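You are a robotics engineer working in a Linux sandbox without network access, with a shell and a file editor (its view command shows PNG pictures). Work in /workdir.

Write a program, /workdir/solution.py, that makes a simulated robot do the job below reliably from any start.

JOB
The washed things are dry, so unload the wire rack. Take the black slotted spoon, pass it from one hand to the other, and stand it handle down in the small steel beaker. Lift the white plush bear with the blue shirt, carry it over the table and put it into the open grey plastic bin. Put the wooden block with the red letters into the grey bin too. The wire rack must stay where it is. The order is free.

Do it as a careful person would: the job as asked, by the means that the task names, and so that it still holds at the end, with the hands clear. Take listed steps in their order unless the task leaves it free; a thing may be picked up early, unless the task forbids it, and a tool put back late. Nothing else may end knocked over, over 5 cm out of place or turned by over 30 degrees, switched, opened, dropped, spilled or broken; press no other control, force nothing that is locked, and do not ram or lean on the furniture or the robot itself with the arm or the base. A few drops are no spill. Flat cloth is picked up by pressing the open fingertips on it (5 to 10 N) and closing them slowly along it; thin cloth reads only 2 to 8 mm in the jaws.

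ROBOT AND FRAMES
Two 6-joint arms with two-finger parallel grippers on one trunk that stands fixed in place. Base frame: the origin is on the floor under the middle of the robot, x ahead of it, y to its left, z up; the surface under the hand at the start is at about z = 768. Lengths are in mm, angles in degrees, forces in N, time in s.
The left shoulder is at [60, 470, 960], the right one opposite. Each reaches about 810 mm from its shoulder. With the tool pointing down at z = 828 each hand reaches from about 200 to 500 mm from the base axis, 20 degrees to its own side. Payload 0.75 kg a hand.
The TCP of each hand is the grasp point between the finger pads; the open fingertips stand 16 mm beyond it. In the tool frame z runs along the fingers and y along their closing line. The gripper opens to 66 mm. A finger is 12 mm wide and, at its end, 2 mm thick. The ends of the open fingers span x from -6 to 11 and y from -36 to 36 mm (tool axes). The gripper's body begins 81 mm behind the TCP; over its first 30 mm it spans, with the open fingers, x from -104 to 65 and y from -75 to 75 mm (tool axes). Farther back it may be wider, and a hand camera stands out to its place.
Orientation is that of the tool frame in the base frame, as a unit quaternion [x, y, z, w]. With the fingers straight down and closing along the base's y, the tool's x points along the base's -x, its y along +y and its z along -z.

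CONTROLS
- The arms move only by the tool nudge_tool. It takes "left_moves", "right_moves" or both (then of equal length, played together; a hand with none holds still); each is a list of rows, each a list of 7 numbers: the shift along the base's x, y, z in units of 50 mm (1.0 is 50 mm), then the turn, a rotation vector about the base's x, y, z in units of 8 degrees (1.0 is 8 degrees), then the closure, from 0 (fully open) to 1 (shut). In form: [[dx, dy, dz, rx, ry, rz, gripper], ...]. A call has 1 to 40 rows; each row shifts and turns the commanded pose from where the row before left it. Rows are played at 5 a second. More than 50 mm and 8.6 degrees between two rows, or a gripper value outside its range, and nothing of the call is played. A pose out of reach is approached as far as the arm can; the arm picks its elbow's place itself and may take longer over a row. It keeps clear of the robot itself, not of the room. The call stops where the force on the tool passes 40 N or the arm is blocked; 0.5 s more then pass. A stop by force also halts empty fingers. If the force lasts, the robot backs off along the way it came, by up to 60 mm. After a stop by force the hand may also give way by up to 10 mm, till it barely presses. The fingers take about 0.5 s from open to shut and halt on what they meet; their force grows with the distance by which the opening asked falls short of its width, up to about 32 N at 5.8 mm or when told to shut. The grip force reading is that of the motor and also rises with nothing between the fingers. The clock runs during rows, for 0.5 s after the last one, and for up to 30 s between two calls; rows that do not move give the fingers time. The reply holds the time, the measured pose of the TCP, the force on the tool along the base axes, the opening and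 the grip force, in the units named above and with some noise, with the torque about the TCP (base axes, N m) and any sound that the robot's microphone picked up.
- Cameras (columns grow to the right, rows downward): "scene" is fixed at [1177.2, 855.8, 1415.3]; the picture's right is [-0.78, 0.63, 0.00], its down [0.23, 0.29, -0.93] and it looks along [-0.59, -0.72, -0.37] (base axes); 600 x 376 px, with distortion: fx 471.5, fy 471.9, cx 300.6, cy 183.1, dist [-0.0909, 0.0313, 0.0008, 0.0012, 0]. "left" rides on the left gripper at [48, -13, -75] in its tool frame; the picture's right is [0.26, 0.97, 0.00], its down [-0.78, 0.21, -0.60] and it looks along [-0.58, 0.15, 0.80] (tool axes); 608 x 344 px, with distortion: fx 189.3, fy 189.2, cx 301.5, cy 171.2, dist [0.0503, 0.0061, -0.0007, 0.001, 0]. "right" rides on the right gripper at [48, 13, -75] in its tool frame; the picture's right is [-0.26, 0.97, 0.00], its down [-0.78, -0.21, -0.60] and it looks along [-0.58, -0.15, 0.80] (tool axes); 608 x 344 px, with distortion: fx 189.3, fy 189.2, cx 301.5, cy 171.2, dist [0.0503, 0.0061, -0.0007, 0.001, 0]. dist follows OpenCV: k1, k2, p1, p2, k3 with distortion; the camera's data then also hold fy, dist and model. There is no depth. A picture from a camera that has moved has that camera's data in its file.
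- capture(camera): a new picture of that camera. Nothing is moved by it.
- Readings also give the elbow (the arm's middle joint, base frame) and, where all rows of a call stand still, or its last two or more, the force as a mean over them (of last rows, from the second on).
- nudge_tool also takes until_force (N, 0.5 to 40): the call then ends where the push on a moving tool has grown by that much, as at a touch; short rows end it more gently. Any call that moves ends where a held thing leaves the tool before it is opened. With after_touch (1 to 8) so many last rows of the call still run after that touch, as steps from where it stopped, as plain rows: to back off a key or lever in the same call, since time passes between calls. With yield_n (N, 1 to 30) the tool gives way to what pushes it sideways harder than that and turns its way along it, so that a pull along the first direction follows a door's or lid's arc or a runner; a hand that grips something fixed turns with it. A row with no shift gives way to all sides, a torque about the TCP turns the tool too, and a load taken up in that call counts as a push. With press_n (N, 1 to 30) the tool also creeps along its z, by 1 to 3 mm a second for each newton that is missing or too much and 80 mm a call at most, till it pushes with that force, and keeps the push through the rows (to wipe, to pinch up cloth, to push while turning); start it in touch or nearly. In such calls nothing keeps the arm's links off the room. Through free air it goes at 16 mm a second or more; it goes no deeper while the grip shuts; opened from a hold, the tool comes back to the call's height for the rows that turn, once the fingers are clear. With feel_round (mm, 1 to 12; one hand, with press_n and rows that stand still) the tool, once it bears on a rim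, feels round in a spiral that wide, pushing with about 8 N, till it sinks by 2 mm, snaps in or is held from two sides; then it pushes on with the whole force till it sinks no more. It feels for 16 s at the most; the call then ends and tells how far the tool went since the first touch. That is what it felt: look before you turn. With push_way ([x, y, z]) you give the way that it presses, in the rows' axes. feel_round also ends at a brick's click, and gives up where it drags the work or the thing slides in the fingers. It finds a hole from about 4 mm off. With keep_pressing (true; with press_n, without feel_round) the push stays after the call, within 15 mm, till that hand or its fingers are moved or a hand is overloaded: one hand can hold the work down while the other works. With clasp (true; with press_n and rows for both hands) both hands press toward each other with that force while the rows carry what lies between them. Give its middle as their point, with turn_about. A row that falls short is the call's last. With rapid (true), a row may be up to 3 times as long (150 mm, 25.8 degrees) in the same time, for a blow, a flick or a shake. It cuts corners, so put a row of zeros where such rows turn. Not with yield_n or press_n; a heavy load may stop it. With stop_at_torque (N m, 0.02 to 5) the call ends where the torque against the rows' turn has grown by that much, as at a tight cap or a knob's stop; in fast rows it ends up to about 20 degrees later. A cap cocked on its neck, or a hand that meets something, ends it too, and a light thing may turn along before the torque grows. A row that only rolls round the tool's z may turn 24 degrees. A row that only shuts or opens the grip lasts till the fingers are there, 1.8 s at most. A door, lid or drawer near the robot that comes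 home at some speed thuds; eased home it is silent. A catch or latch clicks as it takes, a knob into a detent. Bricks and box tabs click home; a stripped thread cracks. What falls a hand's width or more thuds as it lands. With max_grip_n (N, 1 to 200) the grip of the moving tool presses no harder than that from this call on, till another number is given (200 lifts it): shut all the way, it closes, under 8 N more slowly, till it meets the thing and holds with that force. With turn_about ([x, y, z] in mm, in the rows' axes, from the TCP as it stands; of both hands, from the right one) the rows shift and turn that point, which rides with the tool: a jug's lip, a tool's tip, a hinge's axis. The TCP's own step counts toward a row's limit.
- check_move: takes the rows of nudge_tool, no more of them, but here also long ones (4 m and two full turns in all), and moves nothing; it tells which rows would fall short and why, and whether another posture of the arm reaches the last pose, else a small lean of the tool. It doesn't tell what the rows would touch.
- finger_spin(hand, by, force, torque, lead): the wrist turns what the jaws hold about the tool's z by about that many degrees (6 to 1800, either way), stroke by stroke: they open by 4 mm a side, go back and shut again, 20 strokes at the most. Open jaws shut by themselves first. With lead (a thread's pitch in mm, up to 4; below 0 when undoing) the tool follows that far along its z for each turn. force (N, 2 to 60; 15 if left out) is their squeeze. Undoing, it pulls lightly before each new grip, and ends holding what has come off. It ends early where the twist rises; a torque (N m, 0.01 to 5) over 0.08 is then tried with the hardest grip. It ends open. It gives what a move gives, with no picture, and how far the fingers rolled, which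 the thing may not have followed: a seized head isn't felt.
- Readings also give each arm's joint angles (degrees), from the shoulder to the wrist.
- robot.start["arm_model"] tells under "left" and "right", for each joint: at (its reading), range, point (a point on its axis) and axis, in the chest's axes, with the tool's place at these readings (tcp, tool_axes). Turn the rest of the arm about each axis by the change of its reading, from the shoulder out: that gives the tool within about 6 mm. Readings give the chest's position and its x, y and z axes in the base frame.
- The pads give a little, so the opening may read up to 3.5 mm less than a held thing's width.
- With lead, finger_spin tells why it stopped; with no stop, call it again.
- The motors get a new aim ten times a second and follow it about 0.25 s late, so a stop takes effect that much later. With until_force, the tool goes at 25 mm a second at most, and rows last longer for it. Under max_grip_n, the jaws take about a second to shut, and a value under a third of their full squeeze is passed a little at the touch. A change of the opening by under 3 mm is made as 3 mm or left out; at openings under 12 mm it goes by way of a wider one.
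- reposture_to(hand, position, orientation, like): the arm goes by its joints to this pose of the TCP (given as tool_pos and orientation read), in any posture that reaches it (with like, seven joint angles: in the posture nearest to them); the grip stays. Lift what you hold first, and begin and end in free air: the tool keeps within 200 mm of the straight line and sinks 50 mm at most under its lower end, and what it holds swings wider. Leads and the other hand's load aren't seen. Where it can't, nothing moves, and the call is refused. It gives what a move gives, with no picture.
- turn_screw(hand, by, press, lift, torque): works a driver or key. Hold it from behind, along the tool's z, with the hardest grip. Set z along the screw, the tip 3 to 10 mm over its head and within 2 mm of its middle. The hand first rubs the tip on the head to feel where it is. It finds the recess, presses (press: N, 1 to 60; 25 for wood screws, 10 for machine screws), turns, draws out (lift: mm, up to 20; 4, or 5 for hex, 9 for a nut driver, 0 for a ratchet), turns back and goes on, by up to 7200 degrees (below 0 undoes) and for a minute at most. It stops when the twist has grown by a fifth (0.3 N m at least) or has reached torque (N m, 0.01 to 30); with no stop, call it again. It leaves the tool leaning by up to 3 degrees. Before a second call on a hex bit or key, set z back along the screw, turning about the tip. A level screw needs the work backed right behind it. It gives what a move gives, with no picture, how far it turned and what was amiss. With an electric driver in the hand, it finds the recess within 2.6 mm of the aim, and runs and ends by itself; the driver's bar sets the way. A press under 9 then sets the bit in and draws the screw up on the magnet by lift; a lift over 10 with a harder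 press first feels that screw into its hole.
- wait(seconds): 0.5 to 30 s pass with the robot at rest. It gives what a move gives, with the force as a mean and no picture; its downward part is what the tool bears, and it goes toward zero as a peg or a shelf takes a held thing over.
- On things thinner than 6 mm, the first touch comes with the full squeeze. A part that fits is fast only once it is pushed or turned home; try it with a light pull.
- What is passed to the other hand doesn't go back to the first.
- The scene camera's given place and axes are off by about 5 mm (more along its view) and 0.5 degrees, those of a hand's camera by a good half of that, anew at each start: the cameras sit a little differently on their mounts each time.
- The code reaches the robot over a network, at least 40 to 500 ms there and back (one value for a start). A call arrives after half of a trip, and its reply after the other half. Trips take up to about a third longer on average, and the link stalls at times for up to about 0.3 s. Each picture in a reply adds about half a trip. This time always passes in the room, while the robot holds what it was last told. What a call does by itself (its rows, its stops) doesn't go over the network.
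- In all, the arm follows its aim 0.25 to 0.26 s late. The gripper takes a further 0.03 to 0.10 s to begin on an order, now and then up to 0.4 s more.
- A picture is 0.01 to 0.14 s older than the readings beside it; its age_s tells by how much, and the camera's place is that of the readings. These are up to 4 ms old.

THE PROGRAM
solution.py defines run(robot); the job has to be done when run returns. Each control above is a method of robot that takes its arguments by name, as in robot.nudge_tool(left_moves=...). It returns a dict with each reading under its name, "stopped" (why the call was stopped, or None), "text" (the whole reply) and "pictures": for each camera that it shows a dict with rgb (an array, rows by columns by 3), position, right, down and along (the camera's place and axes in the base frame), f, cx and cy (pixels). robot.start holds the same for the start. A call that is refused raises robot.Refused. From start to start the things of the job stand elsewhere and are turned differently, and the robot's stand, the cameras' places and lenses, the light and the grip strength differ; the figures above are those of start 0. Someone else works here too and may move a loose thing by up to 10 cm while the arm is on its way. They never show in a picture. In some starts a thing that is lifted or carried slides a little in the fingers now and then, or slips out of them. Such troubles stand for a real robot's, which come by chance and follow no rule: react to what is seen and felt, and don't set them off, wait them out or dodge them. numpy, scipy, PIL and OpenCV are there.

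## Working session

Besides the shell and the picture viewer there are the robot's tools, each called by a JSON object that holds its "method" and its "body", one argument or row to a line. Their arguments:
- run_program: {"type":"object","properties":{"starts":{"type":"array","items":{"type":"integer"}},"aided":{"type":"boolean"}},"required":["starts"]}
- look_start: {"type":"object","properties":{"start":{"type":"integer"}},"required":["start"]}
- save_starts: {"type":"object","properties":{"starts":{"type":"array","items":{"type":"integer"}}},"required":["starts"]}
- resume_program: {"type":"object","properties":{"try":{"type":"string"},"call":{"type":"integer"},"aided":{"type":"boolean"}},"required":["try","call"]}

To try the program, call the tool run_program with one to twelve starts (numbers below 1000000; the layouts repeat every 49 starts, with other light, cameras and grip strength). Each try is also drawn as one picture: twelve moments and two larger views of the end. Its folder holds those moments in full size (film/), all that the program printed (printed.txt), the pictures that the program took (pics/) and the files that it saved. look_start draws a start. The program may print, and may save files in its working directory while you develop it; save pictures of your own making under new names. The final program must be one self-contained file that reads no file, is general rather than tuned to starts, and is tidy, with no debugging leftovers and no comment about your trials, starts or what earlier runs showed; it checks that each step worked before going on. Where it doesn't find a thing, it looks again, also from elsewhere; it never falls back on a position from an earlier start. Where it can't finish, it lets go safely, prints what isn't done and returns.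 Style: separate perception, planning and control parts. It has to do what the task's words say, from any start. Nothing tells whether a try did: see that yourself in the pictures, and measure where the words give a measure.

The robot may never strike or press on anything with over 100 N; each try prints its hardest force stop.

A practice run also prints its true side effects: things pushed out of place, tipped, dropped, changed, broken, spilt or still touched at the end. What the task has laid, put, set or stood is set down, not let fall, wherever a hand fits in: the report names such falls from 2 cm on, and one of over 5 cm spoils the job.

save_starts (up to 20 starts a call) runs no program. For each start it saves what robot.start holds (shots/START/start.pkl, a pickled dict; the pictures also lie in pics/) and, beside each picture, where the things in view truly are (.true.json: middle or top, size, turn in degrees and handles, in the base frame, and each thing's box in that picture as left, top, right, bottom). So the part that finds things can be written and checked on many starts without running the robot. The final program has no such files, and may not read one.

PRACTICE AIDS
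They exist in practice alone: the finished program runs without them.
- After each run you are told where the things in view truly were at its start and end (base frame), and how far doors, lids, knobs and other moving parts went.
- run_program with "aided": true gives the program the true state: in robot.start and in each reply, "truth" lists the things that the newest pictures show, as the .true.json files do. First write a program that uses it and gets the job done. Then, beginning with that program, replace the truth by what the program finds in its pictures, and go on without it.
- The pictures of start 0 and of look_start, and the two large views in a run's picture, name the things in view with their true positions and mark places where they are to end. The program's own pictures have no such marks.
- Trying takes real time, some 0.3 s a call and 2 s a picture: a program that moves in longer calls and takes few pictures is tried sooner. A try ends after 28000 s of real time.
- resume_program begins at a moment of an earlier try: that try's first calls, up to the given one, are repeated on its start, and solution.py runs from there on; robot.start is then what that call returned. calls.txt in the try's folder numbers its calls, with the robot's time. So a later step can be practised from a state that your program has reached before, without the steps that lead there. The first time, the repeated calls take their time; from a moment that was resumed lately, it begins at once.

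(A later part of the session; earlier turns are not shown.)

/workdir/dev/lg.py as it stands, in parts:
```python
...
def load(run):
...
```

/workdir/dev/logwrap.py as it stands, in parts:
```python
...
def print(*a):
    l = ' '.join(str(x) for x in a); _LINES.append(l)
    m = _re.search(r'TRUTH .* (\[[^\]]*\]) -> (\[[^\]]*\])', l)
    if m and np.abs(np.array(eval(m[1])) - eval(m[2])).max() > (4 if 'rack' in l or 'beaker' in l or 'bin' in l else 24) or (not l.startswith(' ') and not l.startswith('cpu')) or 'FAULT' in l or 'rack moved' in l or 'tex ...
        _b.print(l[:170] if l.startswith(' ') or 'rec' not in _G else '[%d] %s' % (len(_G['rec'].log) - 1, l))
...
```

{"method": "run_program", "body": {
  "starts": [12,13,14,15,16,17,18,19,20,21,22,23],
  "aided": true
}}

```text
start 12: the program ran to its end; ended at 322 s after 131 calls; force stops 0; side effects: none; picture: runs/038_start12/film.png
truly, at the start (base frame, mm): slotted spoon middle [291.0, -96.0, 779.0], turned -84.0 degrees; steel beaker top [451.0, 217.0, 771.0], turned 116.0 degrees; plush toy middle [476.0, -174.0, 802.0]; grey toy bin top [354.0, -395.0, 772.0], turned -179.0 degrees; letter block middle [482.0, -35.0, 785.0], turned -90.0 degrees; steel beaker middle [451.0, 217.0, 818.0], turned 116.0 degrees; wire rack middle [422.0, -115.0, 823.0], turned -91.0 degrees; grey toy bin middle [354.0, -395.0, 805.0], turned -179.0 degrees
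truly, at the end (base frame, mm): slotted spoon middle [291.0, -96.0, 779.0], turned -84.0 degrees; steel beaker top [451.0, 217.0, 771.0], turned 116.0 degrees; plush toy middle [345.0, -392.0, 801.0]; letter block middle [440.0, -359.0, 789.0], turned -6.0 degrees; wire rack middle [422.0, -115.0, 823.0], turned -91.0 degrees; grey toy bin middle [354.0, -395.0, 805.0], turned -180.0 degrees; steel beaker middle [451.0, 217.0, 818.0], turned 116.0 degrees
truly, parts that move: latch of network plug A turns from 0 (shut) to 4 (open) degrees: -0 at the start, -0 to -0 on the way, -0 at the end
[54] Trouble: the block has slipped out of the right hand
    FAULT drop block right [ 367.5 -261.3  952.6]
[79] after 0 [353.0, -132.0, 789.0] 58.0 171
[131] final True

start 13: the program ran to its end; ended at 319 s after 122 calls; force stops 0; side effects: block red was dropped, not set down; letter block was let fall 11 cm into its place; picture: runs/038_start13/film.png
truly, at the start (base frame, mm): slotted spoon middle [291.0, -96.0, 779.0], turned -84.0 degrees; steel beaker top [471.0, 103.0, 771.0], turned -152.0 degrees; plush toy middle [476.0, -174.0, 802.0]; grey toy bin top [406.0, -511.0, 772.0], turned -73.0 degrees; letter block middle [482.0, -35.0, 785.0], turned -90.0 degrees; wire rack middle [422.0, -115.0, 823.0], turned -91.0 degrees; steel beaker middle [471.0, 103.0, 818.0], turned -152.0 degrees; grey toy bin middle [406.0, -511.0, 805.0], turned -73.0 degrees
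truly, at the end (base frame, mm): slotted spoon middle [291.0, -96.0, 779.0], turned -84.0 degrees; steel beaker top [471.0, 103.0, 771.0], turned -152.0 degrees; plush toy middle [423.0, -524.0, 802.0]; letter block middle [396.0, -158.0, 795.0], turned -92.0 degrees; wire rack middle [421.0, -115.0, 823.0], turned -91.0 degrees; steel beaker middle [471.0, 103.0, 818.0], turned -152.0 degrees; grey toy bin middle [406.0, -511.0, 805.0], turned -73.0 degrees
    FAULT drop block right [ 408.6 -200.   920.1]
    [59] text: heard: thud
[60] after 0 [481.0, -187.0, 785.0] -89.0 90
    FAULT drop block right [ 410.3 -175.8  908.7]
    [82] text: heard: thud
[83] after 1 [420.0, -185.0, 792.0] -91.0 135
[99] Trouble: the right hand has missed the block
[122] Trouble: the right hand has missed the block
[122] GAVE UP after 2

start 14: the program ran to its end; ended at 523 s after 224 calls; force stops 2, the hardest at 40 N; side effects: none; picture: runs/038_start14/film.png
truly, at the start (base frame, mm): slotted spoon middle [291.0, -146.0, 779.0], turned -84.0 degrees; steel beaker top [448.0, 190.0, 771.0], turned -153.0 degrees; plush toy middle [476.0, -224.0, 802.0]; grey toy bin top [534.0, -492.0, 772.0], turned -78.0 degrees; letter block middle [482.0, -85.0, 785.0], turned -90.0 degrees; wire rack middle [422.0, -165.0, 823.0], turned -91.0 degrees; steel beaker middle [448.0, 190.0, 818.0], turned -153.0 degrees
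truly, at the end (base frame, mm): slotted spoon middle [290.0, -165.0, 778.0], turned 82.0 degrees; steel beaker top [448.0, 190.0, 771.0], turned -153.0 degrees; plush toy middle [534.0, -482.0, 801.0]; letter block middle [576.0, -561.0, 789.0], turned 14.0 degrees; grey toy bin middle [534.0, -492.0, 805.0], turned -78.0 degrees; wire rack middle [421.0, -166.0, 823.0], turned -90.0 degrees; steel beaker middle [448.0, 190.0, 818.0], turned -153.0 degrees
truly, parts that move: latch of network plug A turns from 0 (shut) to 4 (open) degrees: -0 at the start, -0 to -0 on the way, -0 at the end
    FAULT drop block right [ 430.6 -234.7  906.2]
    [57] text: heard: thud
[58] after 0 [422.0, -153.0, 792.0] -1.0 90
    FAULT drop block right [ 385.8 -130.   939.7]
    [79] text: heard: thud
[80] after 1 [351.0, -66.0, 790.0] 149.0 90
    FAULT drop block right [ 435.2 -281.4  938.7]
    [105] text: heard: thud
[106] after 2 [449.0, -256.0, 791.0] 14.0 25
    [117] TRUTH letter block [449.0, -256.0, 791.0] -> [476.0, -243.0, 785.0] -24.0 0
[125] Trouble: something keeps the right hand from the block
    FAULT drop block right [ 433.1 -127.4  953.9]
    [148] text: heard: thud
[149] after 3 [378.0, -274.0, 789.0] -14.0 13
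    FAULT drop block right [ 392.9 -264.   923. ]
    [178] text: heard: thud
[179] after 4 [242.0, -227.0, 785.0] 53.0 90
[196] Trouble: the right hand has missed the block
[224] final True

start 15: the program ran to its end; ended at 409 s after 192 calls; force stops 0; side effects: slotted spoon on the floor; wire rack was pushed out of place; wire rack was to be left alone; picture: runs/038_start15/film.png
truly, at the start (base frame, mm): slotted spoon middle [291.0, -96.0, 779.0], turned -84.0 degrees; steel beaker top [496.0, 195.0, 771.0], turned 10.0 degrees; plush toy middle [476.0, -174.0, 802.0]; grey toy bin top [379.0, -474.0, 772.0], turned 11.0 degrees; letter block middle [482.0, -35.0, 785.0], turned -90.0 degrees; wire rack middle [422.0, -115.0, 823.0], turned -91.0 degrees; steel beaker middle [496.0, 195.0, 818.0], turned 10.0 degrees; grey toy bin middle [379.0, -474.0, 805.0], turned 11.0 degrees
truly, at the end (base frame, mm): steel beaker top [496.0, 195.0, 771.0], turned 10.0 degrees; plush toy middle [386.0, -473.0, 801.0]; letter block middle [293.0, -521.0, 789.0], turned 10.0 degrees; grey toy bin middle [379.0, -474.0, 805.0], turned 11.0 degrees; wire rack middle [453.0, -174.0, 823.0], turned -74.0 degrees
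truly, parts that move: latch of network plug A turns from 0 (shut) to 4 (open) degrees: -0 at the start, -0 to -0 on the way, -0 at the end
    FAULT drop block right [ 415.9 -127.5  915.8]
    [56] text: heard: thud
[57] after 0 [464.0, -90.0, 790.0] -90.0 89
    FAULT drop block right [ 399.1 -258.7  945. ]
    [79] text: heard: thud
[80] after 1 [366.0, -115.0, 785.0] 88.0 90
    FAULT drop block right [ 397.2 -108.5  903.6]
    [102] text: heard: thud
[103] after 2 [345.0, -252.0, 789.0] 166.0 72
[107] Trouble: the right arm is blocked
    FAULT drop block right [ 350.9 -239.1  959.8]
    [130] text: heard: thud
[131] after 3 [351.0, -265.0, 785.0] 70.0 90
    [153] TRUTH slotted spoon [288.0, -90.0, 779.0] -> [-293.0, -180.0, 116.0] 177.0 22
    [153] TRUTH wire rack [422.0, -115.0, 823.0] -> [416.0, -125.0, 860.0] -88.0 17
    [153] text: heard: thud, thud
    [154] TRUTH slotted spoon [-293.0, -180.0, 116.0] -> [-407.0, -279.0, 5.0] -46.0 91
    [154] TRUTH wire rack [416.0, -125.0, 860.0] -> [451.0, -156.0, 868.0] -73.0 20
    [154] text: heard: thud
    [155] TRUTH wire rack [451.0, -156.0, 868.0] -> [453.0, -174.0, 824.0] -74.0 0
    FAULT drop block right [ 424.3 -286.3  946.3]
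    [156] text: heard: thud
[157] after 4 [433.0, -239.0, 785.0] 15.0 0
  [160 342s] rack moved [  0.    0.   17.4  33.2 -59.6   0. ]
[192] final True

start 16: the program ran to its end; ended at 281 s after 113 calls; force stops 0; side effects: block red was dropped, not set down; letter block was let fall 12 cm into its place; picture: runs/038_start16/film.png
truly, at the start (base frame, mm): slotted spoon middle [341.0, -96.0, 779.0], turned -84.0 degrees; steel beaker top [413.0, 142.0, 771.0], turned -33.0 degrees; plush toy middle [526.0, -174.0, 802.0]; letter block middle [532.0, -35.0, 785.0], turned -90.0 degrees; steel beaker middle [413.0, 142.0, 818.0], turned -33.0 degrees; wire rack middle [472.0, -115.0, 823.0], turned -91.0 degrees; grey toy bin middle [522.0, -527.0, 805.0], turned -153.0 degrees
truly, at the end (base frame, mm): slotted spoon middle [341.0, -96.0, 779.0], turned -84.0 degrees; steel beaker top [413.0, 142.0, 771.0], turned -33.0 degrees; plush toy middle [527.0, -510.0, 801.0]; letter block middle [598.0, -197.0, 785.0], turned -107.0 degrees; wire rack middle [472.0, -115.0, 823.0], turned -91.0 degrees; steel beaker middle [413.0, 142.0, 818.0], turned -33.0 degrees; grey toy bin middle [522.0, -527.0, 805.0], turned -153.0 degrees
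    FAULT drop block right [ 510.  -156.1  951.9]
    [55] text: heard: thud
[56] after 0 [514.0, -195.0, 785.0] 71.0 90
    FAULT drop block right [ 516.2 -197.6  914.7]
    [78] text: heard: thud
[79] after 1 [597.0, -196.0, 785.0] 122.0 90
[96] Trouble: the right hand has missed the block
[113] Trouble: the right hand has missed the block
[113] GAVE UP after 2

start 17: the program ran to its end; ended at 143 s after 63 calls; force stops 0; side effects: block red was dropped, not set down; letter block was let fall 6 cm into its place; picture: runs/038_start17/film.png
truly, at the start (base frame, mm): slotted spoon middle [291.0, -96.0, 779.0], turned -84.0 degrees; steel beaker top [426.0, 132.0, 771.0], turned -98.0 degrees; plush toy middle [476.0, -174.0, 802.0]; grey toy bin top [349.0, -536.0, 772.0], turned 106.0 degrees; letter block middle [482.0, -35.0, 785.0], turned -90.0 degrees; steel beaker middle [426.0, 132.0, 818.0], turned -98.0 degrees; wire rack middle [422.0, -115.0, 823.0], turned -91.0 degrees; grey toy bin middle [349.0, -536.0, 805.0], turned 106.0 degrees
truly, at the end (base frame, mm): slotted spoon middle [291.0, -96.0, 779.0], turned -84.0 degrees; steel beaker top [426.0, 132.0, 771.0], turned -98.0 degrees; plush toy middle [347.0, -552.0, 802.0]; letter block middle [585.0, -51.0, 785.0], turned -108.0 degrees; wire rack middle [422.0, -115.0, 823.0], turned -91.0 degrees; steel beaker middle [426.0, 132.0, 818.0], turned -98.0 degrees
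[54] Trouble: the block has slipped out of the right hand
[63] Trouble: the right hand has no room or reach to take the block
[63] GAVE UP after 0

start 18: the program ran to its end; ended at 370 s after 168 calls; force stops 0; side effects: block red was dropped, not set down; letter block was let fall 13 cm into its place; picture: runs/038_start18/film.png
truly, at the start (base frame, mm): slotted spoon middle [291.0, -96.0, 779.0], turned -84.0 degrees; steel beaker top [456.0, 104.0, 771.0], turned -152.0 degrees; plush toy middle [476.0, -174.0, 802.0]; grey toy bin top [335.0, -489.0, 772.0], turned 92.0 degrees; letter block middle [482.0, -35.0, 785.0], turned -90.0 degrees; steel beaker middle [456.0, 104.0, 818.0], turned -152.0 degrees; wire rack middle [422.0, -115.0, 823.0], turned -91.0 degrees; grey toy bin middle [335.0, -489.0, 805.0], turned 92.0 degrees
truly, at the end (base frame, mm): slotted spoon middle [291.0, -96.0, 779.0], turned -84.0 degrees; steel beaker top [456.0, 104.0, 771.0], turned -152.0 degrees; plush toy middle [340.0, -470.0, 802.0]; grey toy bin top [335.0, -489.0, 772.0], turned 92.0 degrees; letter block middle [373.0, -316.0, 785.0], turned 96.0 degrees; steel beaker middle [456.0, 104.0, 818.0], turned -152.0 degrees; grey toy bin middle [335.0, -489.0, 805.0], turned 92.0 degrees; wire rack middle [422.0, -115.0, 823.0], turned -91.0 degrees
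    FAULT drop block right [ 353.7 -339.6  935.4]
    [54] text: heard: thud
[55] after 0 [311.0, -318.0, 785.0] -128.0 90
    FAULT drop block right [ 287.3 -324.2  935. ]
    [73] text: heard: thud
[74] after 1 [426.0, -309.0, 785.0] -21.0 90
    FAULT drop block right [ 380.3 -316.   932. ]
    [94] text: heard: thud
[95] after 2 [373.0, -316.0, 785.0] 96.0 180
[132] Trouble: the block is not to be seen
[168] Trouble: the block is not to be seen
[168] final False

start 19: the program ran to its end; ended at 455 s after 191 calls; force stops 0; side effects: none; picture: runs/038_start19/film.png
truly, at the start (base frame, mm): slotted spoon middle [341.0, -46.0, 779.0], turned -84.0 degrees; steel beaker top [532.0, 281.0, 771.0], turned -99.0 degrees; plush toy middle [526.0, -124.0, 802.0]; grey toy bin top [472.0, -423.0, 772.0], turned 46.0 degrees; letter block middle [532.0, 15.0, 785.0], turned -90.0 degrees; wire rack middle [472.0, -65.0, 823.0], turned -91.0 degrees; steel beaker middle [532.0, 281.0, 818.0], turned -99.0 degrees; grey toy bin middle [472.0, -423.0, 805.0], turned 46.0 degrees
truly, at the end (base frame, mm): slotted spoon middle [341.0, -46.0, 779.0], turned -84.0 degrees; steel beaker top [532.0, 281.0, 771.0], turned -99.0 degrees; plush toy middle [483.0, -417.0, 802.0]; grey toy bin top [472.0, -423.0, 772.0], turned 46.0 degrees; letter block middle [438.0, -508.0, 789.0], turned 136.0 degrees; grey toy bin middle [472.0, -423.0, 805.0], turned 46.0 degrees; steel beaker middle [532.0, 281.0, 818.0], turned -99.0 degrees; wire rack middle [472.0, -65.0, 823.0], turned -91.0 degrees
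truly, parts that move: latch of network plug A turns from 0 (shut) to 4 (open) degrees: -0 at the start, -0 to -0 on the way, -0 at the end
    FAULT drop block right [ 482.1 -140.5  924.3]
    [57] text: heard: thud
[58] after 0 [419.0, -123.0, 785.0] -105.0 180
[140] Trouble: the block is not to be seen
[191] Trouble: the block is not to be seen
[191] final False

start 20: the program ran to its end; ended at 356 s after 162 calls; force stops 0; side effects: none; picture: runs/038_start20/film.png
truly, at the start (base frame, mm): slotted spoon middle [291.0, -146.0, 779.0], turned -84.0 degrees; steel beaker top [387.0, 164.0, 771.0], turned -80.0 degrees; plush toy middle [476.0, -224.0, 802.0]; grey toy bin top [536.0, -536.0, 772.0], turned 96.0 degrees; letter block middle [482.0, -85.0, 785.0], turned -90.0 degrees; steel beaker middle [387.0, 164.0, 818.0], turned -80.0 degrees; wire rack middle [422.0, -165.0, 823.0], turned -91.0 degrees; grey toy bin middle [536.0, -536.0, 805.0], turned 96.0 degrees
truly, at the end (base frame, mm): slotted spoon middle [288.0, -151.0, 779.0], turned -89.0 degrees; steel beaker top [387.0, 164.0, 771.0], turned -80.0 degrees; plush toy middle [534.0, -518.0, 801.0]; grey toy bin top [536.0, -536.0, 772.0], turned 96.0 degrees; letter block middle [453.0, -374.0, 785.0], turned -96.0 degrees; grey toy bin middle [536.0, -536.0, 805.0], turned 96.0 degrees; wire rack middle [417.0, -184.0, 823.0], turned -97.0 degrees; steel beaker middle [387.0, 164.0, 818.0], turned -80.0 degrees
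truly, parts that move: latch of network plug A turns from 0 (shut) to 4 (open) degrees: -0 at the start, -0 to -0 on the way, -0 at the end
    FAULT drop block right [ 440.4 -291.   926.5]
    [65] text: heard: thud
[66] after 0 [381.0, -293.0, 793.0] 64.0 110
    FAULT drop block right [ 476.3 -288.4  911.6]
    [88] text: heard: thud
[89] after 1 [458.0, -272.0, 789.0] 4.0 78
    FAULT drop block right [ 366.2 -118.4  916.6]
    [111] text: heard: thud
[112] after 2 [367.0, -74.0, 785.0] 57.0 0
    FAULT drop block right [ 446.3 -314.9  914.2]
    [133] text: heard: thud
[134] after 3 [458.0, -320.0, 785.0] -96.0 0
    [146] TRUTH letter block [458.0, -320.0, 785.0] -> [453.0, -373.0, 785.0] -96.0 0
    [150] TRUTH wire rack [421.0, -165.0, 823.0] -> [421.0, -171.0, 823.0] -92.0 0
    [151] TRUTH wire rack [421.0, -171.0, 823.0] -> [421.0, -177.0, 823.0] -93.0 0
[154] Trouble: the right hand has missed the block
  [162 356s] rack moved [  0.    0.   -5.4  -4.3 -18.9   0. ]
[162] Trouble: the right hand has no room or reach to take the block
[162] GAVE UP after 4

start 21: the program ran to its end; ended at 471 s after 179 calls; force stops 0; side effects: none; picture: runs/038_start21/film.png
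truly, at the start (base frame, mm): slotted spoon middle [291.0, -46.0, 779.0], turned -84.0 degrees; steel beaker top [477.0, 204.0, 771.0], turned 35.0 degrees; plush toy middle [476.0, -124.0, 802.0]; grey toy bin top [341.0, -390.0, 772.0], turned -176.0 degrees; letter block middle [482.0, 15.0, 785.0], turned -90.0 degrees; wire rack middle [422.0, -65.0, 823.0], turned -91.0 degrees; steel beaker middle [477.0, 204.0, 818.0], turned 35.0 degrees; grey toy bin middle [341.0, -390.0, 805.0], turned -176.0 degrees
truly, at the end (base frame, mm): slotted spoon middle [287.0, -36.0, 779.0], turned -53.0 degrees; plush toy middle [353.0, -375.0, 801.0]; letter block middle [257.0, -415.0, 789.0], turned 3.0 degrees; steel beaker middle [477.0, 204.0, 818.0], turned 35.0 degrees; grey toy bin middle [341.0, -390.0, 805.0], turned -176.0 degrees
truly, parts that move: latch of network plug A turns from 0 (shut) to 4 (open) degrees: -0 at the start, -0 to -0 on the way, -0 at the end
    FAULT drop block right [ 376.8 -130.8  917.3]
    [53] text: heard: thud
[54] after 0 [346.0, -114.0, 790.0] -19.0 90
    FAULT drop block right [ 367.8 -115.4  921.6]
    [73] text: heard: thud
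[74] after 1 [378.0, -14.0, 788.0] 162.0 172
[124] Trouble: the right arm is blocked
[179] Trouble: the block is not to be seen
[179] final False

start 22: the program ran to its end; ended at 173 s after 81 calls; force stops 0; side effects: block red was dropped, not set down; letter block was let fall 12 cm into its place; picture: runs/038_start22/film.png
truly, at the start (base frame, mm): slotted spoon middle [291.0, -96.0, 779.0], turned -84.0 degrees; steel beaker top [456.0, 124.0, 771.0], turned 2.0 degrees; plush toy middle [476.0, -174.0, 802.0]; grey toy bin top [346.0, -526.0, 772.0], turned -48.0 degrees; letter block middle [482.0, -35.0, 785.0], turned -90.0 degrees; wire rack middle [422.0, -115.0, 823.0], turned -91.0 degrees; steel beaker middle [456.0, 124.0, 818.0], turned 2.0 degrees; grey toy bin middle [346.0, -526.0, 805.0], turned -48.0 degrees
truly, at the end (base frame, mm): slotted spoon middle [291.0, -96.0, 779.0], turned -84.0 degrees; steel beaker top [456.0, 124.0, 771.0], turned 2.0 degrees; plush toy middle [368.0, -524.0, 802.0]; grey toy bin top [346.0, -526.0, 772.0], turned -48.0 degrees; letter block middle [590.0, -67.0, 785.0], turned 25.0 degrees; wire rack middle [422.0, -117.0, 823.0], turned -93.0 degrees; steel beaker middle [456.0, 124.0, 818.0], turned 2.0 degrees; grey toy bin middle [346.0, -526.0, 805.0], turned -48.0 degrees
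    FAULT drop block right [459.9 -84.2 946.5]
    [57] text: heard: thud
[58] after 0 [553.0, -53.0, 785.0] 23.0 90
    [73] TRUTH letter block [555.0, -52.0, 785.0] -> [590.0, -67.0, 785.0] 25.0 90
[74] Trouble: the right hand has missed the block
[81] Trouble: the right hand has no room or reach to take the block
[81] GAVE UP after 1

start 23: the program ran to its end; ended at 509 s after 226 calls; force stops 0; side effects: none; picture: runs/038_start23/film.png
truly, at the start (base frame, mm): slotted spoon middle [291.0, -46.0, 779.0], turned -84.0 degrees; steel beaker top [375.0, 233.0, 771.0], turned 18.0 degrees; plush toy middle [476.0, -124.0, 802.0]; grey toy bin top [370.0, -498.0, 772.0], turned -39.0 degrees; letter block middle [482.0, 15.0, 785.0], turned -90.0 degrees; steel beaker middle [375.0, 233.0, 818.0], turned 18.0 degrees; wire rack middle [422.0, -65.0, 823.0], turned -91.0 degrees; grey toy bin middle [370.0, -498.0, 805.0], turned -39.0 degrees
truly, at the end (base frame, mm): slotted spoon middle [291.0, -46.0, 779.0], turned -85.0 degrees; steel beaker top [375.0, 233.0, 771.0], turned 18.0 degrees; plush toy middle [386.0, -494.0, 801.0]; letter block middle [289.0, -466.0, 789.0], turned 139.0 degrees; steel beaker middle [375.0, 233.0, 818.0], turned 18.0 degrees; grey toy bin middle [370.0, -498.0, 805.0], turned -39.0 degrees
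    FAULT drop block right [ 447.5 -217.2  916.7]
[57] after 0 [468.0, -158.0, 785.0] -16.0 90
    FAULT drop block right [ 433.4 -133.3  940.9]
    [80] text: heard: thud
[81] after 1 [422.0, -197.0, 795.0] -18.0 85
    FAULT drop block right [ 428.3 -180.   934.2]
    [105] text: heard: thud
[106] after 2 [480.0, -115.0, 789.0] 102.0 168
[189] Trouble: the block is not to be seen
[226] Trouble: the block is not to be seen
[226] final False
```

```bash
cd /workdir; cat > dev/seg.sh <<'E'
#!/bin/bash
# seg.sh run a b : the debug lines of calls a..b
awk -v a=$2 -v b=$3 '{ if (match($0,/\[[0-9]+/)) n=substr($0,RSTART+1,RLENGTH-1)+0; if (n>=a && n<=b) print }' /workdir/runs/$1/debug.txt | cut -c1-170; echo
E
chmod +x dev/seg.sh; dev/seg.sh 038_start12 42 56; dev/seg.sh 038_start17 42 64; python - <<'E'
import pickle,numpy as np
for run in ('038_start12','038_start17'):
    log=pickle.load(open(f'runs/{run}/log.pkl','rb'))[0]
    for n in range(49,56):
        name,kw,r=log[n]
        if 't' in r: print(n,name,len(kw.get('right_moves',[])),r['t'],r['right_tool_pos'],r['right_width'],r['right_grip_force'],r['right_wrist_force'],r['stopped'],[l for l in r['text'].split('\n') if 'heard' in l], [(t['centre'],t.get('tilt')) for t in r.get('truth') or [] if 'block' in t['name']])
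E
```

```text
  [42 90s] spot block c 0.61 s 0.88 v 1.00 sure [475.6 -29.6 784. ] err [ 1.   0.9 -1.   0.7]
  [42 90s] spot bin c 0.43 s 0.43 v 0.84 sure [ 350.9 -392.7  843. ] err [ 2.9 -1.8  0.   0.2]
  [42 90s] spot bear c 0.58 s 1.00 v 1.00 sure [ 354.  -397.8  802.4] err [ -3.9 -17.9   1.4 -34.9]
  [42 90s] take the block right cost 0.9 gap 13 [  45   27   49    4   52 -139] z [ 13  21 -97]
  [46 104s] confirm block c 0.68 s 0.83 v 1.00 sure [475.8 -29.  783.6] err [ 1.2  1.5 -1.4  0.6]
  [50 109s] confirm block c 0.84 s 0.80 v 1.00 sure [475.2 -28.1 781. ] err [ 0.6  2.3 -4.   0.3]
  [52 114s] eased right [-0.2  0.1  0.2 -0.8 -0.  -0.7] F [-15.9 -15.8   2.8]
    [53] TRUTH letter block [482.0, -35.0, 785.0] -> [482.0, -31.0, 787.0] -89.0 6
  [53 115s] took right width 33.8 [ 2.1  0.  11.3]
    [54] stopped: stopped in row 16 (right hand): the held thing left the tool; the commanded pose is now the measured one
Trouble: the block has slipped out of the right hand

  [43 95s] spot block c 0.65 s 0.88 v 1.00 sure [477.5 -35.5 784.2] err [ 1.   0.5 -0.8  0.8]
  [43 95s] take the block right cost 0.9 gap 13 [  44   26   46    5   56 -134] z [ 13  21 -97]
  [47 108s] confirm block c 0.71 s 0.83 v 1.00 sure [477.7 -35.2 784.1] err [ 1.2  0.9 -0.9  0.9]
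  [50 112s] confirm block c 0.85 s 0.80 v 1.00 sure [476.7 -33.9 781. ] err [ 0.2  2.1 -4.   1.2]
  [52 116s] eased right [-0.1 -0.1 -0.2  0.1  0.2  0.2] F [-17.1 -18.1   4. ]
    [53] TRUTH letter block [482.0, -35.0, 785.0] -> [482.0, -32.0, 787.0] -88.0 7
  [53 117s] took right width 33.5 [ 2.1  0.  11.8]
    [54] stopped: stopped in row 15 (right hand): the held thing left the tool; the commanded pose is now the measured one
Trouble: the block has slipped out of the right hand
  [59 130s] spot block c 0.60 s 1.03 v 1.00 sure [581.6 -50.6 784.4] err [ 2.   1.6 -0.6  2.5]
  [59 130s] second 0.0
  [61 136s] spot block c 0.66 s 0.97 v 1.00 sure [581.7 -50.3 784.2] err [ 2.2  1.8 -0.8  2.3]
  [61 136s] second 0.6008774317374014
  [63 143s] spot block c 0.65 s 0.96 v 1.00 sure [581.9 -50.2 783.8] err [ 2.4  1.9 -1.2  2.5]
  [63 143s] second 0.6081252237359841
Trouble: the right hand has no room or reach to take the block
GAVE UP after 0
cpu 26 s

49 nudge_tool 2 108.7 [470.4, -41.8, 849.5] 66.0 0.1 [-17.5, -16.2, 0.8] None [] [([482.0, -35.0, 785.0], 0)]
51 nudge_tool 7 112.5 [479.4, -33.5, 795.7] 55.1 0.1 [-16.5, -16.8, 2.2] None [] [([482.0, -35.0, 785.0], 0)]
52 nudge_tool 2 113.6 [476.2, -30.2, 794.9] 55.1 0.1 [-15.9, -15.8, 2.8] None [] [([482.0, -35.0, 785.0], 0)]
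53 nudge_tool 3 115.1 [477.0, -29.0, 795.5] 33.8 33.2 [-7.9, -8.3, 3.0] None [] [([482.0, -31.0, 787.0], 6)]
54 nudge_tool 19 119.5 [451.9, -57.1, 901.8] 0.0 26.3 [-3.2, -3.6, -1.3] stopped in row 16 (right hand): the held thing left the tool; the commanded pose is now the measured one [] [([459.0, -20.0, 788.0], 80)]
55 nudge_tool 3 121.2 [451.7, -56.8, 901.9] 66.0 0.0 [-2.6, -2.7, -0.6] None [] [([459.0, -20.0, 788.0], 80)]
49 nudge_tool 4 111.5 [471.6, -50.7, 843.1] 65.6 0.1 [-13.8, -13.0, 0.8] None [] [([482.0, -35.0, 785.0], 0)]
51 nudge_tool 7 114.8 [478.2, -41.1, 791.8] 54.6 0.0 [-16.8, -18.4, 3.9] None [] [([482.0, -35.0, 785.0], 0)]
52 nudge_tool 2 115.8 [479.8, -38.7, 792.2] 54.6 0.1 [-17.1, -18.1, 4.0] None [] [([482.0, -35.0, 785.0], 0)]
53 nudge_tool 3 117.2 [479.6, -37.9, 792.3] 33.5 33.0 [-7.9, -6.8, 3.1] None [] [([482.0, -32.0, 787.0], 7)]
54 nudge_tool 19 121.3 [457.2, -58.1, 892.7] 0.0 26.2 [-2.7, -3.2, -0.9] stopped in row 15 (right hand): the held thing left the tool; the commanded pose is now the measured one [] [([585.0, -51.0, 785.0], 90)]
55 nudge_tool 3 122.9 [456.8, -57.6, 892.7] 65.8 0.0 [0.8, 1.0, 0.1] None [] [([585.0, -51.0, 785.0], 90)]
```

```bash
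cd /workdir; for f in runs/*/debug.txt runs/*/printed.txt; do grep -H "left the tool\|slipped" $f; done | grep -v "^runs/03[78].*printed" | cut -c1-150 | head -60; grep -l FAULT runs/*/debug.txt | cut -c6-8 | sort -u | tr '\n' ' '
```

```text
runs/018_start34/debug.txt:Trouble: the bear has slipped out of the right hand
runs/018_start34/debug.txt:Trouble: the block has slipped out of the right hand
runs/018_start34/debug.txt:Trouble: the spoon has slipped out of the right hand
runs/018_start35/debug.txt:Trouble: the bear has slipped out of the right hand
runs/018_start35/debug.txt:Trouble: the block has slipped out of the right hand
runs/018_start35/debug.txt:Trouble: the spoon has slipped out of the right hand
runs/018_start37/debug.txt:Trouble: the bear has slipped out of the right hand
runs/018_start37/debug.txt:Trouble: the block has slipped out of the right hand
runs/018_start37/debug.txt:Trouble: the spoon has slipped out of the right hand
runs/018_start38/debug.txt:Trouble: the bear has slipped out of the right hand
runs/018_start38/debug.txt:Trouble: the block has slipped out of the right hand
runs/018_start38/debug.txt:Trouble: the spoon has slipped out of the left hand
runs/019_start37/debug.txt:Trouble: the spoon has slipped out of the right hand
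runs/019_start38/debug.txt:Trouble: the spoon has slipped out of the right hand
runs/019_start38/debug.txt:Trouble: the spoon has slipped out of the left hand
runs/019_start39/debug.txt:Trouble: the spoon has slipped out of the right hand
runs/019_start39/debug.txt:    [109] stopped: stopped in row 5 (right hand): the held thing left the tool; the commanded pose is now the measured one
runs/019_start39/debug.txt:Trouble: the spoon has slipped out of the right hand
runs/019_start39/debug.txt:Trouble: the spoon has slipped out of the left hand
runs/019_start40/debug.txt:Trouble: the spoon has slipped out of the right hand
runs/019_start41/debug.txt:Trouble: the spoon has slipped out of the right hand
runs/019_start42/debug.txt:Trouble: the spoon has slipped out of the left hand
runs/021_start37/debug.txt:Trouble: the spoon has slipped out of the right hand
runs/021_start37/debug.txt:Trouble: the spoon has slipped out of the left hand
runs/021_start38/debug.txt:Trouble: the spoon has slipped out of the right hand
runs/021_start38/debug.txt:Trouble: the spoon has slipped out of the left hand
runs/021_start41/debug.txt:Trouble: the spoon has slipped out of the right hand
runs/021_start41/debug.txt:Trouble: the spoon has slipped out of the left hand
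runs/021_start42/debug.txt:Trouble: the spoon has slipped out of the left hand
runs/022_start37/debug.txt:Trouble: the spoon has slipped out of the right hand
runs/022_start37/debug.txt:Trouble: the spoon has slipped out of the left hand
runs/022_start39/debug.txt:Trouble: the spoon has slipped out of the right hand
runs/022_start39/debug.txt:Trouble: the spoon has slipped out of the left hand
runs/022_start42/debug.txt:Trouble: the spoon has slipped out of the left hand
runs/022_start49/debug.txt:    [57] stopped: stopped in row 5 (right hand): the held thing left the tool; the commanded pose is now the measured one
runs/022_start49/debug.txt:Trouble: the block has slipped out of the right hand
runs/022_start49/debug.txt:Trouble: the spoon has slipped out of the right hand
runs/022_start49/debug.txt:Trouble: the spoon has slipped out of the left hand
runs/022_start50/debug.txt:Trouble: the spoon has slipped out of the right hand
runs/022_start50/debug.txt:Trouble: the spoon has slipped out of the left hand
runs/022_start51/debug.txt:Trouble: the spoon has slipped out of the right hand
runs/022_start51/debug.txt:Trouble: the spoon has slipped out of the left hand
runs/023_start37/debug.txt:Trouble: the spoon has slipped out of the left hand
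runs/023_start42/debug.txt:Trouble: the spoon has slipped out of the left hand
runs/023_start49/debug.txt:Trouble: the spoon has slipped out of the left hand
runs/023_start53/debug.txt:Trouble: the spoon has slipped out of the left hand
runs/023_start54/debug.txt:Trouble: the spoon has slipped out of the left hand
runs/023_start54/debug.txt:    [122] stopped: stopped in row 20 (left hand): the held thing left the tool; the commanded pose is now the measured one
runs/023_start54/debug.txt:Trouble: the spoon has slipped out of the left hand
runs/038_start12/debug.txt:    [54] stopped: stopped in row 16 (right hand): the held thing left the tool; the commanded pose is now the measured one
runs/038_start12/debug.txt:Trouble: the block has slipped out of the right hand
runs/038_start17/debug.txt:    [54] stopped: stopped in row 15 (right hand): the held thing left the tool; the commanded pose is now the measured one
runs/038_start17/debug.txt:Trouble: the block has slipped out of the right hand
runs/014_start5/printed.txt:    [81] stopped: stopped in row 2 (right hand): the held thing left the tool; the commanded pose is now the measured one
runs/015_start13/printed.txt:    [57] stopped: stopped in row 12 (right hand): the held thing left the tool; the commanded pose is now the measured on
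runs/015_start13/printed.txt:Trouble: the block has slipped out of the right hand
runs/018_start34/printed.txt:[29] Trouble: the bear has slipped out of the right hand
runs/018_start34/printed.txt:[72] Trouble: the block has slipped out of the right hand
runs/018_start34/printed.txt:[115] Trouble: the spoon has slipped out of the right hand
runs/018_start35/printed.txt:[27] Trouble: the bear has slipped out of the right hand
018 019 021 022 023 037 038 
```

```bash
cd /workdir; cat src/15_shapes.py; dev/seg.sh 038_start20 134 156;  dev/seg.sh 038_start14 106 126; dev/seg.sh 037_start2 148 162
```

```text
# ---------------------------------------------------------------- shapes

def bent_wire(corners, radii, step):
    """Points and tangents along a closed wire with right-angled, rounded corners."""
    corners, out = np.array(corners, float), []
    for i, (here, r) in enumerate(zip(corners, radii)):
        after, r_after = corners[(i + 1) % len(radii)], radii[(i + 1) % len(radii)]
        u, v = unit(here - corners[i - 1]), unit(after - here)
        count = max(1, round(1.6 * r / step))
        for t in (np.arange(count) + 0.5) / count * np.pi / 2:
            out.append((here + r * (u * (np.sin(t) - 1) + v * (1 - np.cos(t))), u * np.cos(t) + v * np.sin(t)))
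        length = norm(after - here) - r - r_after
        count = round(length / step)
        out += [(here + v * (r + length * (k + 0.5) / count), v) for k in range(count)]
    return out


def rack_wires(step):
    """The rack: two loops of wire each way, their ends bent up. The origin is its middle, on the table."""
    out = []
    for order, half, inner, outer, low in (((0, 1, 2), 143.7, 32.1, 118.8, 2.5), ((1, 0, 2), 161.0, 12.0, 98.5, 7.2)):
        for sign in (-1, 1):
            a, b, top = sign * inner, sign * outer, 108.0
            corners = np.array([(half, a, low), (half, a, top), (half, b, top), (half, b, low),
                                (-half, b, low), (-half, b, top), (-half, a, top), (-half, a, low)])
            out += bent_wire(corners[:, order], [5, 17.5, 17.5, 5] * 2, step)
    return np.array([o[0] for o in out]), np.array([o[1] for o in out])


RACK_POINTS, RACK_TANGENTS = rack_wires(9.0)


def camera_mount(side):
    """Where a hand's camera is meant to sit, in the tool frame."""
    s = 1 if side == "right" else -1
    axes = np.array([[-0.2561 * s, 0.9667, 0], [-0.7757, -0.2056 * s, -0.5967], [-0.5768, -0.1528 * s, 0.8025]])
    return Pose([48.2, 13.0 * s, -75.0], Rotation.from_matrix(axes.T).as_matrix())


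def fingertip_outline(sign, width):
    """A fingertip as its camera sees it: a long edge, the two corners, the other long edge (tool frame)."""
    points = np.array([[14, 11.5, -9], [9, 0, 16], [-1.5, 0, 16], [-10.7, 2.6, -9]])
    return (points + [0, width / 2, 0]) * [1, sign, 1]


def gripper_parts(width):
    """Convex pieces that cover a gripper, each as its corners in the tool frame; the fingers come first."""
    finger = np.r_[grid([-1.5, 9], [0, 3], [16]), grid([-11, 14], [0, 12], [-9]), grid([-21, 20], [0, 33], [-36, -64])]
    fingers = [(finger + [0, width / 2, 0]) * [1, sign, 1] for sign in (-1, 1)]
    rail, bracket = grid([-36, 28], [-80, 80], [-64, -100]), grid([-116, 0], [-32, 32], [-90, -135])
    wrist, camera = grid([-32, 32], [-32, 32], [-100, -225]), grid([20, 65], [-28, 28], [-66, -111])
    return fingers + [rail, bracket, wrist, camera]


PAD = np.array([3.0, 0.0, 5.0])  # the middle of the finger pads
PLINTH = grid([120, 150, 180], np.arange(-600, 601, 20), [848])  # just over the plate that bears the arms
  [137 290s] spot block c 0.65 s 0.95 v 1.00 sure [ 455.2 -332.7  784. ] err [ 5.3 -0.3 -1.  -1. ]
  [137 290s] second 0.0
  [139 294s] spot block c 0.63 s 0.95 v 1.00 sure [ 454.4 -332.9  784.3] err [ 4.5 -0.5 -0.7 -0.9]
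  [139 294s] second 0.26309479674828223
  [141 300s] spot block c 0.62 s 0.95 v 1.00 sure [ 454.2 -332.7  784.3] err [ 4.3 -0.3 -0.7  0.4]
  [141 300s] second 0.6008059019689498
  [141 300s] spot spoon c 0.70 s 0.85 v 1.00 sure [ 295.7 -167.1  781.1] err [11.1 -9.1 -0.7 -3.7]
  [141 300s] take the block right cost 8.7 gap 0 [ 34  46  91 -36  56 157] z [ 22 -44 -87]
  [145 319s] confirm block c 0.69 s 0.99 v 1.00 sure [ 454.  -331.4  784.7] err [ 4.1  1.1 -0.3  0.8]
    [146] TRUTH letter block [458.0, -320.0, 785.0] -> [453.0, -373.0, 785.0] -96.0 0
  [149 324s] confirm block c 0.27 s 0.96 v 1.00 fits [ 453.6 -344.5  787.5] err [ 8.5 42.   2.5  1.2]
    [150] TRUTH slotted spoon [290.0, -145.0, 779.0] -> [290.0, -149.0, 779.0] -87.0 99
    [150] TRUTH wire rack [421.0, -165.0, 823.0] -> [421.0, -171.0, 823.0] -92.0 0
    [151] TRUTH wire rack [421.0, -171.0, 823.0] -> [421.0, -177.0, 823.0] -93.0 0
    [152] TRUTH wire rack [421.0, -177.0, 823.0] -> [422.0, -180.0, 823.0] -94.0 0
  [152 330s] eased right [ 0.   0.1  0.3  0.8 -1.  -0.6] F [1.2 4.6 7.9]
Trouble: the right hand has missed the block
    [155] TRUTH wire rack [421.0, -184.0, 823.0] -> [417.0, -184.0, 823.0] -97.0 0

  [109 228s] spot block c 0.73 s 0.94 v 0.98 sure [ 454.3 -257.   789.9] err [ 4.   0.2 -1.1 -1.3]
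  [109 228s] second 0.0
  [111 233s] spot block c 0.72 s 1.07 v 1.00 sure [ 454.3 -257.2  789.3] err [ 3.9  0.1 -1.7 -1.3]
  [111 233s] second 0.7218689688106807
  [113 240s] spot block c 0.72 s 1.07 v 1.00 sure [ 454.5 -257.1  789. ] err [ 4.1  0.2 -2.  -0.4]
  [113 240s] second 0.7281471180689858
  [113 240s] spot spoon c 0.88 s 0.89 v 1.00 sure [ 302.4 -163.4  776.1] err [  1.8   1.5  -5.  179.2]
  [113 240s] take the block right cost 1.4 gap 9 [ 32  42  76  -8  65 -70] z [ -7 -16 -98]
  [116 255s] confirm block c 0.78 s 0.90 v 1.00 sure [ 454.7 -256.6  788. ] err [ 4.3  0.7 -3.  -1.1]
    [117] TRUTH letter block [449.0, -256.0, 791.0] -> [476.0, -243.0, 785.0] -24.0 0
  [119 258s] confirm block c 0.30 s 0.84 v 1.00 sure [ 459.1 -251.9  784.8] err [-18.3  -7.6  -0.2  30.2]
    [120] TRUTH letter block [476.0, -243.0, 785.0] -> [479.0, -241.0, 785.0] -24.0 0
    [120] stopped: stopped in row 6 (right hand): the force on the tool changed by as much as was asked; the commanded pose now lies on the row's line, as far along as t
    [122] stopped: stopped in row 4 (right hand): the force on the tool passed its limit at 40 N (the readings are from after the stop); the commanded pose is now the me
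    [125] stopped: stopped in row 3 (right hand): the force on the tool passed its limit at 40 N (the readings are from after the stop); the commanded pose is now the me
  [125 270s] eased right [ 1.3 -2.9  0.2  8.5  5.5 21.4] F [3.7 3.  3. ]
Trouble: something keeps the right hand from the block
    [126] TRUTH letter block [483.0, -240.0, 785.0] -> [489.0, -239.0, 785.0] -23.0 0

  [151 326s] spot block c 0.54 s 1.01 v 1.00 sure [469.4  32.  785.8] err [ 6.2  2.2 -2.2 -1.8]
  [151 326s] second 0.0
  [153 331s] spot block c 0.61 s 1.03 v 1.00 sure [468.5  30.9 787.8] err [ 5.3  1.2 -0.2  0. ]
  [153 331s] second 0.5440911570400494
  [155 335s] spot block c 0.61 s 1.03 v 1.00 sure [468.5  30.9 787.9] err [ 5.3  1.1 -0.1  0.2]
  [155 335s] second 0.5447473807499927
  [155 335s] spot bear c 0.83 s 0.90 v 0.90 sure [ 476.8 -152.8  803.3] err [ 4.7 -1.4  4.3 -1.7]
  [155 335s] spot beaker c 0.93 s 0.57 v 0.87 sure [399.1 137.6 868. ] err [ 1.  -0.3  0.   0. ]
  [155 335s] take the block right cost 5.0 gap 4 [ 46  19  36  19  59 -56] z [ -2  41 -91]
  [157 341s] confirm block c 0.68 s 1.01 v 1.00 sure [468.6  30.2 788.5] err [5.4 0.4 0.5 0.6]
    [158] TRUTH letter block [461.0, 16.0, 788.0] -> [479.0, 80.0, 785.0] 1.0 90
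  [160 345s] confirm block c 0.09 s 0.94 v 1.00 NO [465.2  27.  789.7] err [-17.1 -66.4   4.7   2.7]
```

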